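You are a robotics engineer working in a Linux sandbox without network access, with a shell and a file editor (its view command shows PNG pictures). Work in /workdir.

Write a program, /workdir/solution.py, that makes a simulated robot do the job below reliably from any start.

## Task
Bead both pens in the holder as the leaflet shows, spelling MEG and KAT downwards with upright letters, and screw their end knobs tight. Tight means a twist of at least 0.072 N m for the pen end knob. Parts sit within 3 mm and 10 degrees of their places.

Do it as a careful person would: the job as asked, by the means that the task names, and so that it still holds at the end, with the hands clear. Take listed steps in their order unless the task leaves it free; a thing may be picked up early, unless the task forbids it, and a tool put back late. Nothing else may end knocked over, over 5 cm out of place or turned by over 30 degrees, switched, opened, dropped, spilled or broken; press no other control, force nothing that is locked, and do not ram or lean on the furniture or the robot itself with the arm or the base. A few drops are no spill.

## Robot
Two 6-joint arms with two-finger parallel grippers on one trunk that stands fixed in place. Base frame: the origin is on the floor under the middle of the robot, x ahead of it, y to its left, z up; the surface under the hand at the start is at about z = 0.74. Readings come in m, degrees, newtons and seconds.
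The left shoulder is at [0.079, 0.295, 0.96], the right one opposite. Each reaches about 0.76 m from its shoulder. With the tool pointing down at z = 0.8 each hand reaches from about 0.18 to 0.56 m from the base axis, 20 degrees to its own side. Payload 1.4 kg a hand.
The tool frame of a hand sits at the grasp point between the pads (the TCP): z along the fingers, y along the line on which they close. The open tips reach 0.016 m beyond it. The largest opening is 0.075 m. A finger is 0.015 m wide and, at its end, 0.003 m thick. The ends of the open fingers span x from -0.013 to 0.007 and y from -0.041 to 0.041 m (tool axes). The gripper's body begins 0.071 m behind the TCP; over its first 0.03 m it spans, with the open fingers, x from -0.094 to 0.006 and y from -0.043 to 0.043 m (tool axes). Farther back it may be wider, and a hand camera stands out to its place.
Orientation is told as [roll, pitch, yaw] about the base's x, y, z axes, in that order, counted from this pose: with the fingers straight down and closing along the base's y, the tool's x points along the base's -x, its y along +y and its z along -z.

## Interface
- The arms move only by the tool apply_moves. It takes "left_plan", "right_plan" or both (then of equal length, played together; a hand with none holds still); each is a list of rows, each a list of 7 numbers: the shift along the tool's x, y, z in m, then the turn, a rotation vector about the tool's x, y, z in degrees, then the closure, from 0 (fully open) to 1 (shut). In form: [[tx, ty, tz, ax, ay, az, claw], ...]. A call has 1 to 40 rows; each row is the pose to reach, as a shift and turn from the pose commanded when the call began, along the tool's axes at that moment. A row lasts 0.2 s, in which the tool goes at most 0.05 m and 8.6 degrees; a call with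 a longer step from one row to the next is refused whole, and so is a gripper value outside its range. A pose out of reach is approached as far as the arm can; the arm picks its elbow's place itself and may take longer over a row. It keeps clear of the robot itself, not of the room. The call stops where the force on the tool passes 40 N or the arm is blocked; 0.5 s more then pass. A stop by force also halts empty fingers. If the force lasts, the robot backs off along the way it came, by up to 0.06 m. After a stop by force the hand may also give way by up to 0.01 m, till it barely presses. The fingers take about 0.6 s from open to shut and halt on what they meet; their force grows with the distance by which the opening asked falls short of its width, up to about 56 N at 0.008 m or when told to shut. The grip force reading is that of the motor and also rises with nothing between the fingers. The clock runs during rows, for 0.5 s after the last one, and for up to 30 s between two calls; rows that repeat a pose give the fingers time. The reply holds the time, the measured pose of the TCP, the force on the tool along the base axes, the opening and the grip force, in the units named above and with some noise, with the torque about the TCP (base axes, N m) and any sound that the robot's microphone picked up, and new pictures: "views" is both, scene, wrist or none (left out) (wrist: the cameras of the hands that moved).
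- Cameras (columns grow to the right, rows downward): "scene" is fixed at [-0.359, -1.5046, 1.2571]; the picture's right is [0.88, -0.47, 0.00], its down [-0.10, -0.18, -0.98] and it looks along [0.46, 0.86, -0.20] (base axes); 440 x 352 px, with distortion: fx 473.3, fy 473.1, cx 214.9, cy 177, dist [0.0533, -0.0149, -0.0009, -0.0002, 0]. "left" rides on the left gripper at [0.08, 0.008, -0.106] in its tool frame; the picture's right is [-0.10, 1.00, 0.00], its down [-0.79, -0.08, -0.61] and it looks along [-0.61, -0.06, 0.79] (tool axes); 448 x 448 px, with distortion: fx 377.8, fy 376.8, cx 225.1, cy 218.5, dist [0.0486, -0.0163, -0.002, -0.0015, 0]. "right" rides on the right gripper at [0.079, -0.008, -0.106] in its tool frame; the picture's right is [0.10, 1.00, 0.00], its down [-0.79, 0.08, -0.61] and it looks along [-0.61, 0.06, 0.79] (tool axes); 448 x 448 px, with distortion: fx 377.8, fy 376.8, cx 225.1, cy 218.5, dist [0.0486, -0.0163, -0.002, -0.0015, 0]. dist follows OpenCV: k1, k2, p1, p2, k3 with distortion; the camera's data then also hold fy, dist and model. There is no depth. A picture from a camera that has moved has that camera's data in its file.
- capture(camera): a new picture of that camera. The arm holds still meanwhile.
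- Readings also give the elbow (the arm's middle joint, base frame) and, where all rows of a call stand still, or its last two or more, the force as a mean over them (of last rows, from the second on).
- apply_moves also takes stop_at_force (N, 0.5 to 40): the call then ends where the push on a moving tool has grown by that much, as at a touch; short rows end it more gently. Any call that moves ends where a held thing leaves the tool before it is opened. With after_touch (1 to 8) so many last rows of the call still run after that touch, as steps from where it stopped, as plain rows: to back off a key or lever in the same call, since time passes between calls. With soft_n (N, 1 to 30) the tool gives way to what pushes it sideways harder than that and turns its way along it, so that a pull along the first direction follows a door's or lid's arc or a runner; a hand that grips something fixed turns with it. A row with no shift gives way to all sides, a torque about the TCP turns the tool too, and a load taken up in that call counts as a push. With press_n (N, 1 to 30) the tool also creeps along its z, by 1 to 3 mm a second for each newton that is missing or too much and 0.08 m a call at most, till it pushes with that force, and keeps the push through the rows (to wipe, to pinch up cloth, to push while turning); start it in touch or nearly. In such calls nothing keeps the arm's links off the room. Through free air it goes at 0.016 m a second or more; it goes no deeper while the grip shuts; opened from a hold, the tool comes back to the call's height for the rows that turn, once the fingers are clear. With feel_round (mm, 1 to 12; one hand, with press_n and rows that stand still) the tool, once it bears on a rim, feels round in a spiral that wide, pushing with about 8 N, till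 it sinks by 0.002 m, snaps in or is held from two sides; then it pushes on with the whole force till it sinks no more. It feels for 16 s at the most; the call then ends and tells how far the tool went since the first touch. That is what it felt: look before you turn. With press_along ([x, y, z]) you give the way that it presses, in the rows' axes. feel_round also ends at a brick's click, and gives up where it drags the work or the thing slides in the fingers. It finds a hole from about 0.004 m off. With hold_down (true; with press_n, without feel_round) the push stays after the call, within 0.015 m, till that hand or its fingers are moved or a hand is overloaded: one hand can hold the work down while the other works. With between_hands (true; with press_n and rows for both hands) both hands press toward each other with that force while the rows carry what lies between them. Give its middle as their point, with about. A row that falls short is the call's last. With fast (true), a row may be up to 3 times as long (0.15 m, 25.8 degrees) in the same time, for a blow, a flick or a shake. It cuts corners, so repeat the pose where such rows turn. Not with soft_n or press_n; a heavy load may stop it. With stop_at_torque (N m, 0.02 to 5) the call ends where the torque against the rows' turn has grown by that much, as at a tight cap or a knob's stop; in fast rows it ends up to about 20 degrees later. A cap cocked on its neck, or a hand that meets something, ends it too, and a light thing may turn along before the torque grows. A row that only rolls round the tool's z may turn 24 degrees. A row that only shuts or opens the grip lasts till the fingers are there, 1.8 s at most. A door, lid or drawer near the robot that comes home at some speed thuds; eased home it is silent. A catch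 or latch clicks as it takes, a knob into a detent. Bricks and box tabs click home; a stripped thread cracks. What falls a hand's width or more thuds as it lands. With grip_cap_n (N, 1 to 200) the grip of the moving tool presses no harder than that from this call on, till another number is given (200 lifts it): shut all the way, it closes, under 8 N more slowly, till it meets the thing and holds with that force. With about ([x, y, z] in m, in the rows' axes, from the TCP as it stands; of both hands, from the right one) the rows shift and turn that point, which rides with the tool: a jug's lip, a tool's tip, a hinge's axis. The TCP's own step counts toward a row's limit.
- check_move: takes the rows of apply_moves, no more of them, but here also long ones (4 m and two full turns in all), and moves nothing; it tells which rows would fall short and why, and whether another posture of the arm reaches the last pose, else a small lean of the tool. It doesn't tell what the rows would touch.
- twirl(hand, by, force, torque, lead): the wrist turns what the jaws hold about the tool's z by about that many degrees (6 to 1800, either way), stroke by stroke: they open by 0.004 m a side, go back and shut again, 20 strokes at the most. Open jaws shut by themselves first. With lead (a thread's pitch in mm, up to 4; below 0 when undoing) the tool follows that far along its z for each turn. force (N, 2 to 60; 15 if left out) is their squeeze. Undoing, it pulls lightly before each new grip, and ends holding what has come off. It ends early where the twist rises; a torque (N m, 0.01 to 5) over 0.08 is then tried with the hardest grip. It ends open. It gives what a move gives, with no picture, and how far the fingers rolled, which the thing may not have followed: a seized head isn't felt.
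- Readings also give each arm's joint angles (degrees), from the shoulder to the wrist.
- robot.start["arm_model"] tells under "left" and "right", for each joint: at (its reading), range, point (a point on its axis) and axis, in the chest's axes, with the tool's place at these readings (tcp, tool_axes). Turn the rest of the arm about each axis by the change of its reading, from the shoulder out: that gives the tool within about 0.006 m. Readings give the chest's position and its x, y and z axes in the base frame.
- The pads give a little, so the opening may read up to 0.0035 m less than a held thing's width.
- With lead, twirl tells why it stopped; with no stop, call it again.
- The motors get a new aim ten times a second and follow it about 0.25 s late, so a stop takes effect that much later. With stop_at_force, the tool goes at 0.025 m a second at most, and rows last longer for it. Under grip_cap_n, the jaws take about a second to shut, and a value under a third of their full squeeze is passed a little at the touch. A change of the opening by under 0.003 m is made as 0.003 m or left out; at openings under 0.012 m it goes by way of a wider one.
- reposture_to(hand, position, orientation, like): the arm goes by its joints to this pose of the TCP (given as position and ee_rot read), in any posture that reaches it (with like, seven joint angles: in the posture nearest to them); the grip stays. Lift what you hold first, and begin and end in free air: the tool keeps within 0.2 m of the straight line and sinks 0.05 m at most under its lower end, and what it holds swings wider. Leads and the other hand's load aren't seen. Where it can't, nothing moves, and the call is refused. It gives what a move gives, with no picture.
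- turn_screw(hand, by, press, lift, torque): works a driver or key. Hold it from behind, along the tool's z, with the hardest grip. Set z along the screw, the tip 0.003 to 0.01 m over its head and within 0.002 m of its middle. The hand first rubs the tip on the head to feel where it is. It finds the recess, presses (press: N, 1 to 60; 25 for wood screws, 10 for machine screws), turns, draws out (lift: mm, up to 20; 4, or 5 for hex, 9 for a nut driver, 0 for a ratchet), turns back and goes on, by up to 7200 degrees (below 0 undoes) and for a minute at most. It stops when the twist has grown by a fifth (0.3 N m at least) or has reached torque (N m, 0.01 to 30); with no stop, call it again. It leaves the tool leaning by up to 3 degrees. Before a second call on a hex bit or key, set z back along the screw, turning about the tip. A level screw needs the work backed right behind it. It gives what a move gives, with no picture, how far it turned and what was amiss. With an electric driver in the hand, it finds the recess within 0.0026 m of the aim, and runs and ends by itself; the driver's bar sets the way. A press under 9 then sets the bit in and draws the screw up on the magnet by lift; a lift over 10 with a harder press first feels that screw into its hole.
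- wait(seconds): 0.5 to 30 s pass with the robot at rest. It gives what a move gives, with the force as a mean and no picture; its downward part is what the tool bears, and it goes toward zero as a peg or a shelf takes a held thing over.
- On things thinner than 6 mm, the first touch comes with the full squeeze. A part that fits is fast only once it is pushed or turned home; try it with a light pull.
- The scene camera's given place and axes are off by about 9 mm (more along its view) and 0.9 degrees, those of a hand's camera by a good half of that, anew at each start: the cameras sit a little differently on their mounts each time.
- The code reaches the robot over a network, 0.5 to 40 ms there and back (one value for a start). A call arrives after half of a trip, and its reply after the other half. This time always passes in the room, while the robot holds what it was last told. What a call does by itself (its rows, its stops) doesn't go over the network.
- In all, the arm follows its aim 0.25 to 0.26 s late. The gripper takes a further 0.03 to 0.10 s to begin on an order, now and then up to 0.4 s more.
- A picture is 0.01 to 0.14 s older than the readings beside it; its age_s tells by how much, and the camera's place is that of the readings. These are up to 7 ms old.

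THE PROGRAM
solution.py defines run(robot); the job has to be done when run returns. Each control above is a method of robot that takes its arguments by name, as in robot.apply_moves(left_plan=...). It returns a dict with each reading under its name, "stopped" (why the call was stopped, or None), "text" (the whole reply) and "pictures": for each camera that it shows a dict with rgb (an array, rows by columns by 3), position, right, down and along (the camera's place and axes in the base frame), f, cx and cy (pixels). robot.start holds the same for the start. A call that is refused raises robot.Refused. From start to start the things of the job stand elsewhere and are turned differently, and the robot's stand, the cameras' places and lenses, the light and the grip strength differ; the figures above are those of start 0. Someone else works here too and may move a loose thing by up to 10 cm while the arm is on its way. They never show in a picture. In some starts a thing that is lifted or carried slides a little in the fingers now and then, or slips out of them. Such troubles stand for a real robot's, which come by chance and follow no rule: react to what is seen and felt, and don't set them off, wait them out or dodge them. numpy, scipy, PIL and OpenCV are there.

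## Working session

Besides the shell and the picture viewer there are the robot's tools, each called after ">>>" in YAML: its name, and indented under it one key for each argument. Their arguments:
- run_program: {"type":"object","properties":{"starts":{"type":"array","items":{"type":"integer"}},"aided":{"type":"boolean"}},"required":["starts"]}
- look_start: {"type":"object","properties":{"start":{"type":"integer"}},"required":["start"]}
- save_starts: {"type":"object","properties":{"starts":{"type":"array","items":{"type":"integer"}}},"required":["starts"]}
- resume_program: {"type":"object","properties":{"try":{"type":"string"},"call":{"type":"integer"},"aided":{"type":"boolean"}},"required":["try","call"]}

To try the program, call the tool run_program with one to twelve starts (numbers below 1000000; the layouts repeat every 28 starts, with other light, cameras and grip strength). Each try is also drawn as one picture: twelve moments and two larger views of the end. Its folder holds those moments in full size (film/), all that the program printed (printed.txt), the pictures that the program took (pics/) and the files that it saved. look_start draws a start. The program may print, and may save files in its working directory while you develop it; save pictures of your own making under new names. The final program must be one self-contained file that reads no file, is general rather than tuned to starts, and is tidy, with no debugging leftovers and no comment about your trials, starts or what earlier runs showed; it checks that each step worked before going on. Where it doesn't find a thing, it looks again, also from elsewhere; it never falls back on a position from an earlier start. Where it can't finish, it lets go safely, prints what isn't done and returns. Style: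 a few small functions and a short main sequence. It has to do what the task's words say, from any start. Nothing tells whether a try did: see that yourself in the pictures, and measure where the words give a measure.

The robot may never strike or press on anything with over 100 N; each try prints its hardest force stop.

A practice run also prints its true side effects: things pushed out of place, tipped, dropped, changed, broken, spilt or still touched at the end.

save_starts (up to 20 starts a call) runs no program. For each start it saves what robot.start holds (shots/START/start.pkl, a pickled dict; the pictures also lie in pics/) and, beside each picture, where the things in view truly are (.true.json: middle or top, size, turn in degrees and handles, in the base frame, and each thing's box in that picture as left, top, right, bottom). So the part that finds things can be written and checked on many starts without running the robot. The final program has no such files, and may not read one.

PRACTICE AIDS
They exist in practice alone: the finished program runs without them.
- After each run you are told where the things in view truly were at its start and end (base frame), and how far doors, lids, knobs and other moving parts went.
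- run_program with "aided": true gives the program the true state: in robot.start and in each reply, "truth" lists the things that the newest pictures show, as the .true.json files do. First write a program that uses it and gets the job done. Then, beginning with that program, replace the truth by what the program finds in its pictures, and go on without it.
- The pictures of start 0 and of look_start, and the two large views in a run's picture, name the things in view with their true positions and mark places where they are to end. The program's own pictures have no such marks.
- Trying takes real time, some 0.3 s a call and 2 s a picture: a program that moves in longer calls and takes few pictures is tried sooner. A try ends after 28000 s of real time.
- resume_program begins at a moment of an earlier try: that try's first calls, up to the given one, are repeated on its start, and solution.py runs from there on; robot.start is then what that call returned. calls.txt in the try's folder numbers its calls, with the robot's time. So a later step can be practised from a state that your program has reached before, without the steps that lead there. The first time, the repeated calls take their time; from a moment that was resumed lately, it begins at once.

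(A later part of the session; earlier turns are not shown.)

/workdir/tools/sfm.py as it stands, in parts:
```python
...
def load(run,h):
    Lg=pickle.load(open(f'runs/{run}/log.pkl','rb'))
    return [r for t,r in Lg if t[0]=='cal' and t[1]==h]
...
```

View /workdir/tmp/a.png

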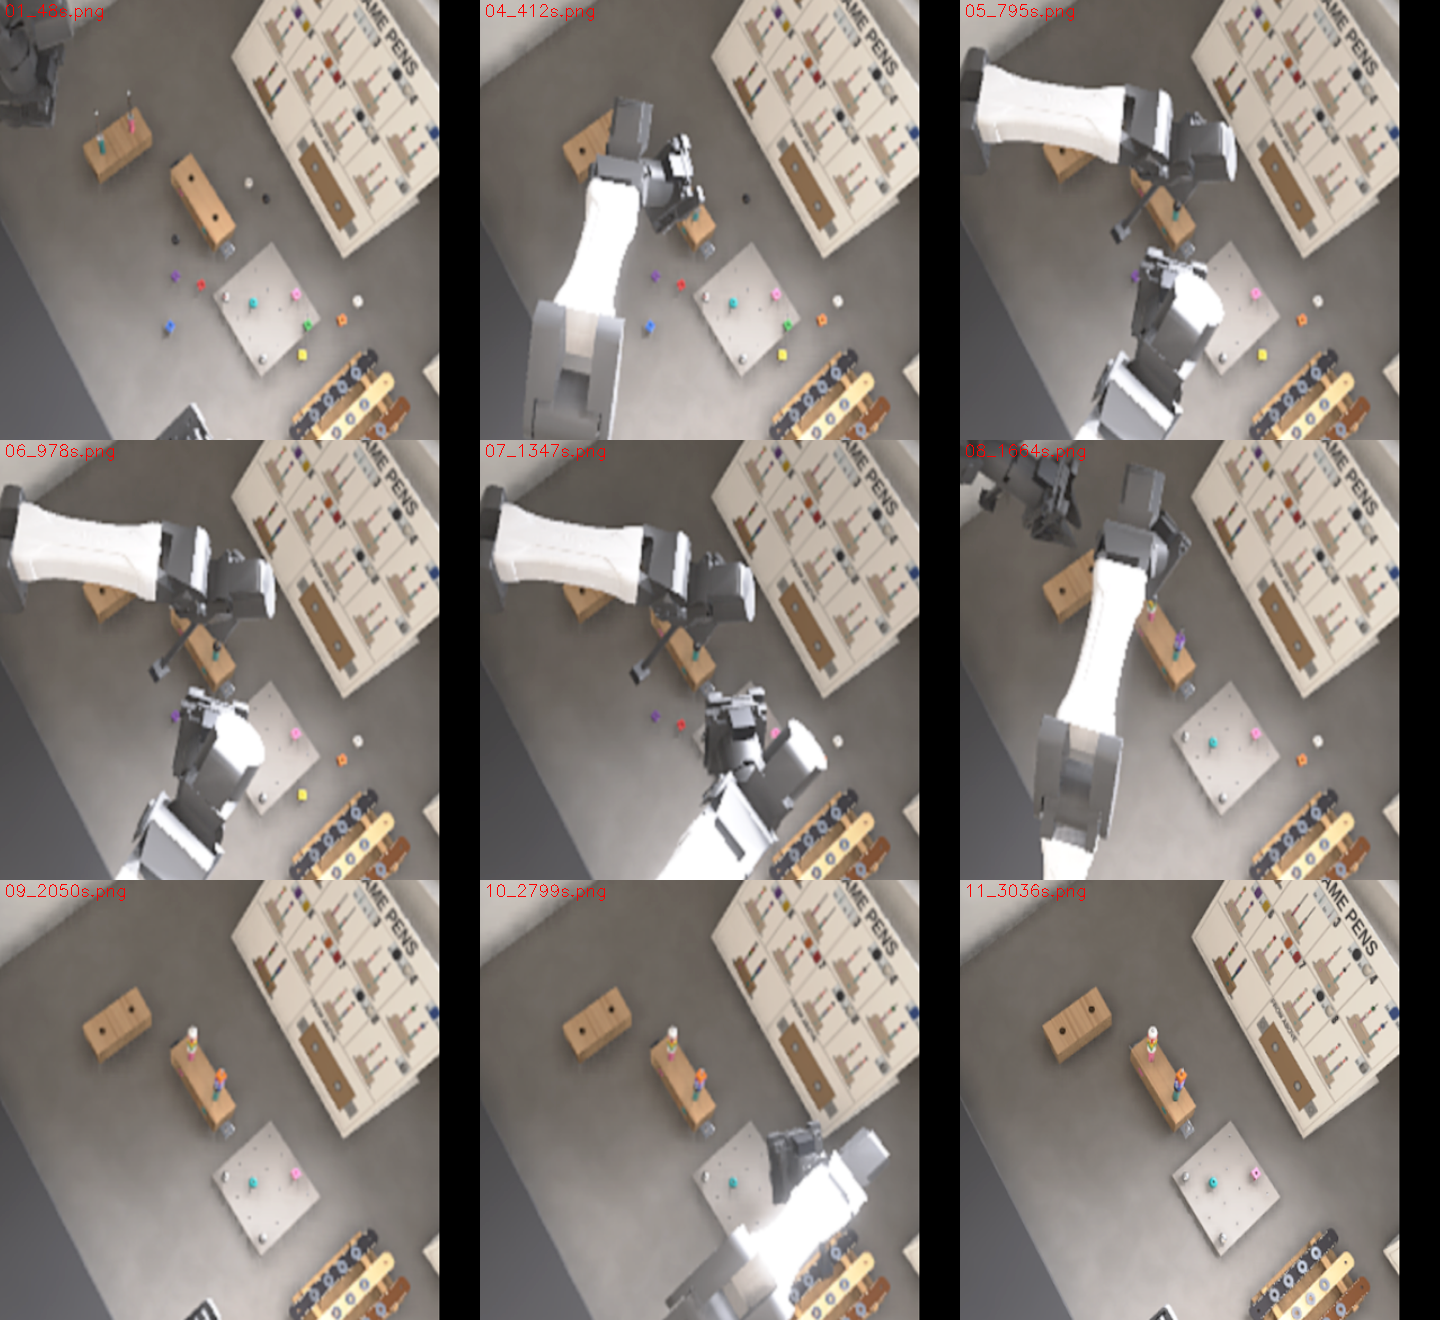

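```bash
cd /workdir; awk '$2>405 && $2<640' runs/036_start216/calls.txt | sed -n '1p;$p'; python -c "
import cv2,glob,numpy as np,json
fs=sorted(glob.glob('runs/036_start216/pics/*.png'),key=lambda f:int(f.split('/')[-1].split('_')[0]))
print(list(json.load(open(fs[60][:-4]+'.json')).keys()))
n=lambda f:int(f.split('/')[-1].split('_')[0])
sel=[f for f in fs if 205<=n(f)<=385];print(len(sel))
sel=sel[::max(1,-(-len(sel)//48))];ims=[]
for f in sel:
    im=cv2.resize(cv2.imread(f)[::-1,::-1][130:,60:390],(200,193));im=np.uint8(255*(im/255.)**.7);cv2.putText(im,f.split('/')[-1][:-4],(2,12),0,.45,(0,0,255),1);ims.append(im)
ims+=[np.zeros_like(ims[0])]*(-len(ims)%8)
cv2.imwrite('tmp/a.png',np.vstack([np.hstack(ims[k:k+8]) for k in range(0,len(ims),8)]))
"
```

```text
227 407.5 s apply_moves
387 639.8 s apply_moves
['position', 'right', 'down', 'along', 'f', 'cx', 'cy', 'fy', 'dist', 'model', 'age_s']
51
```

View /workdir/tmp/a.png

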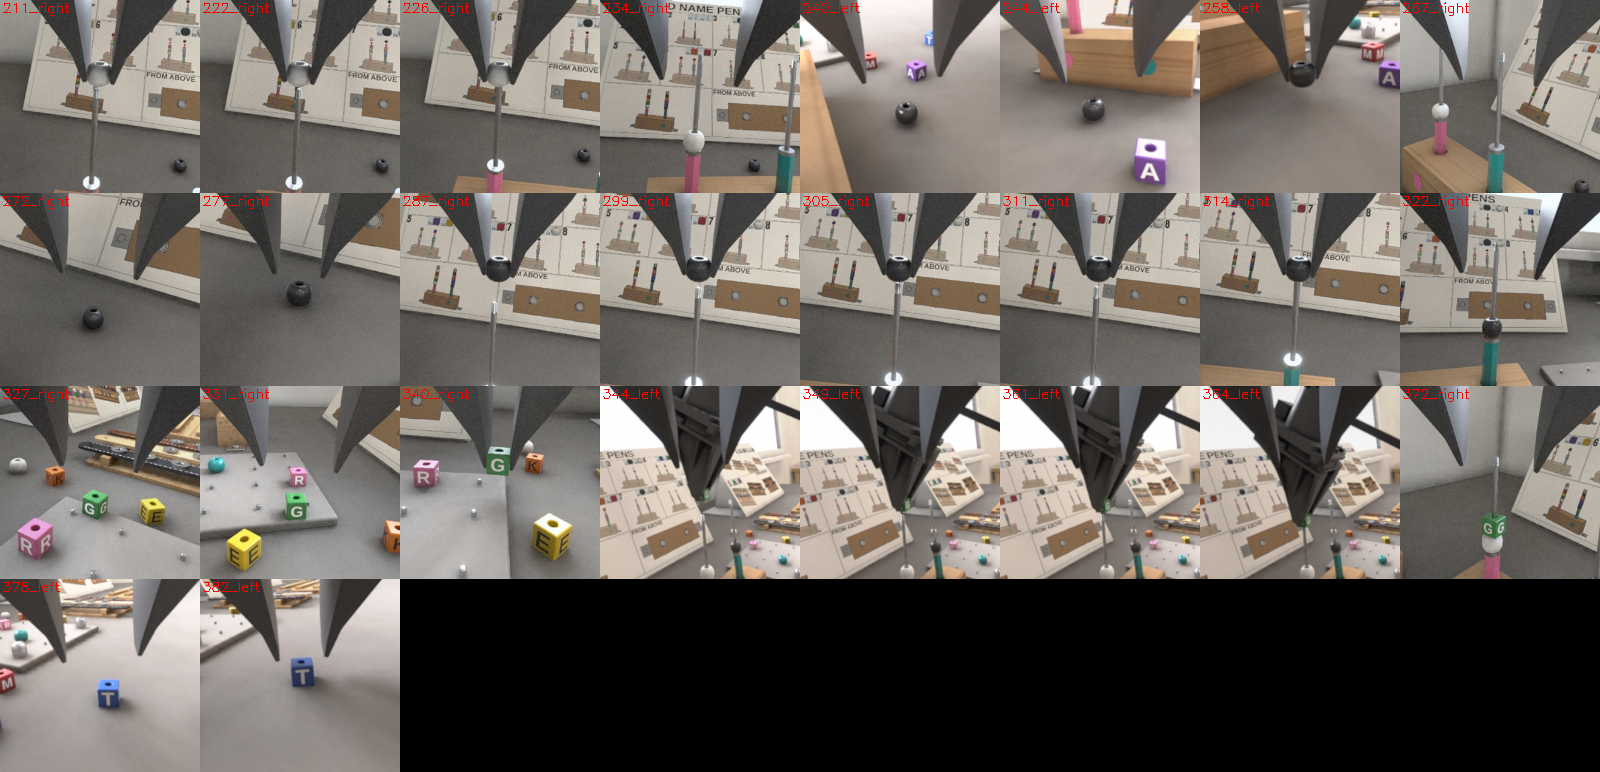

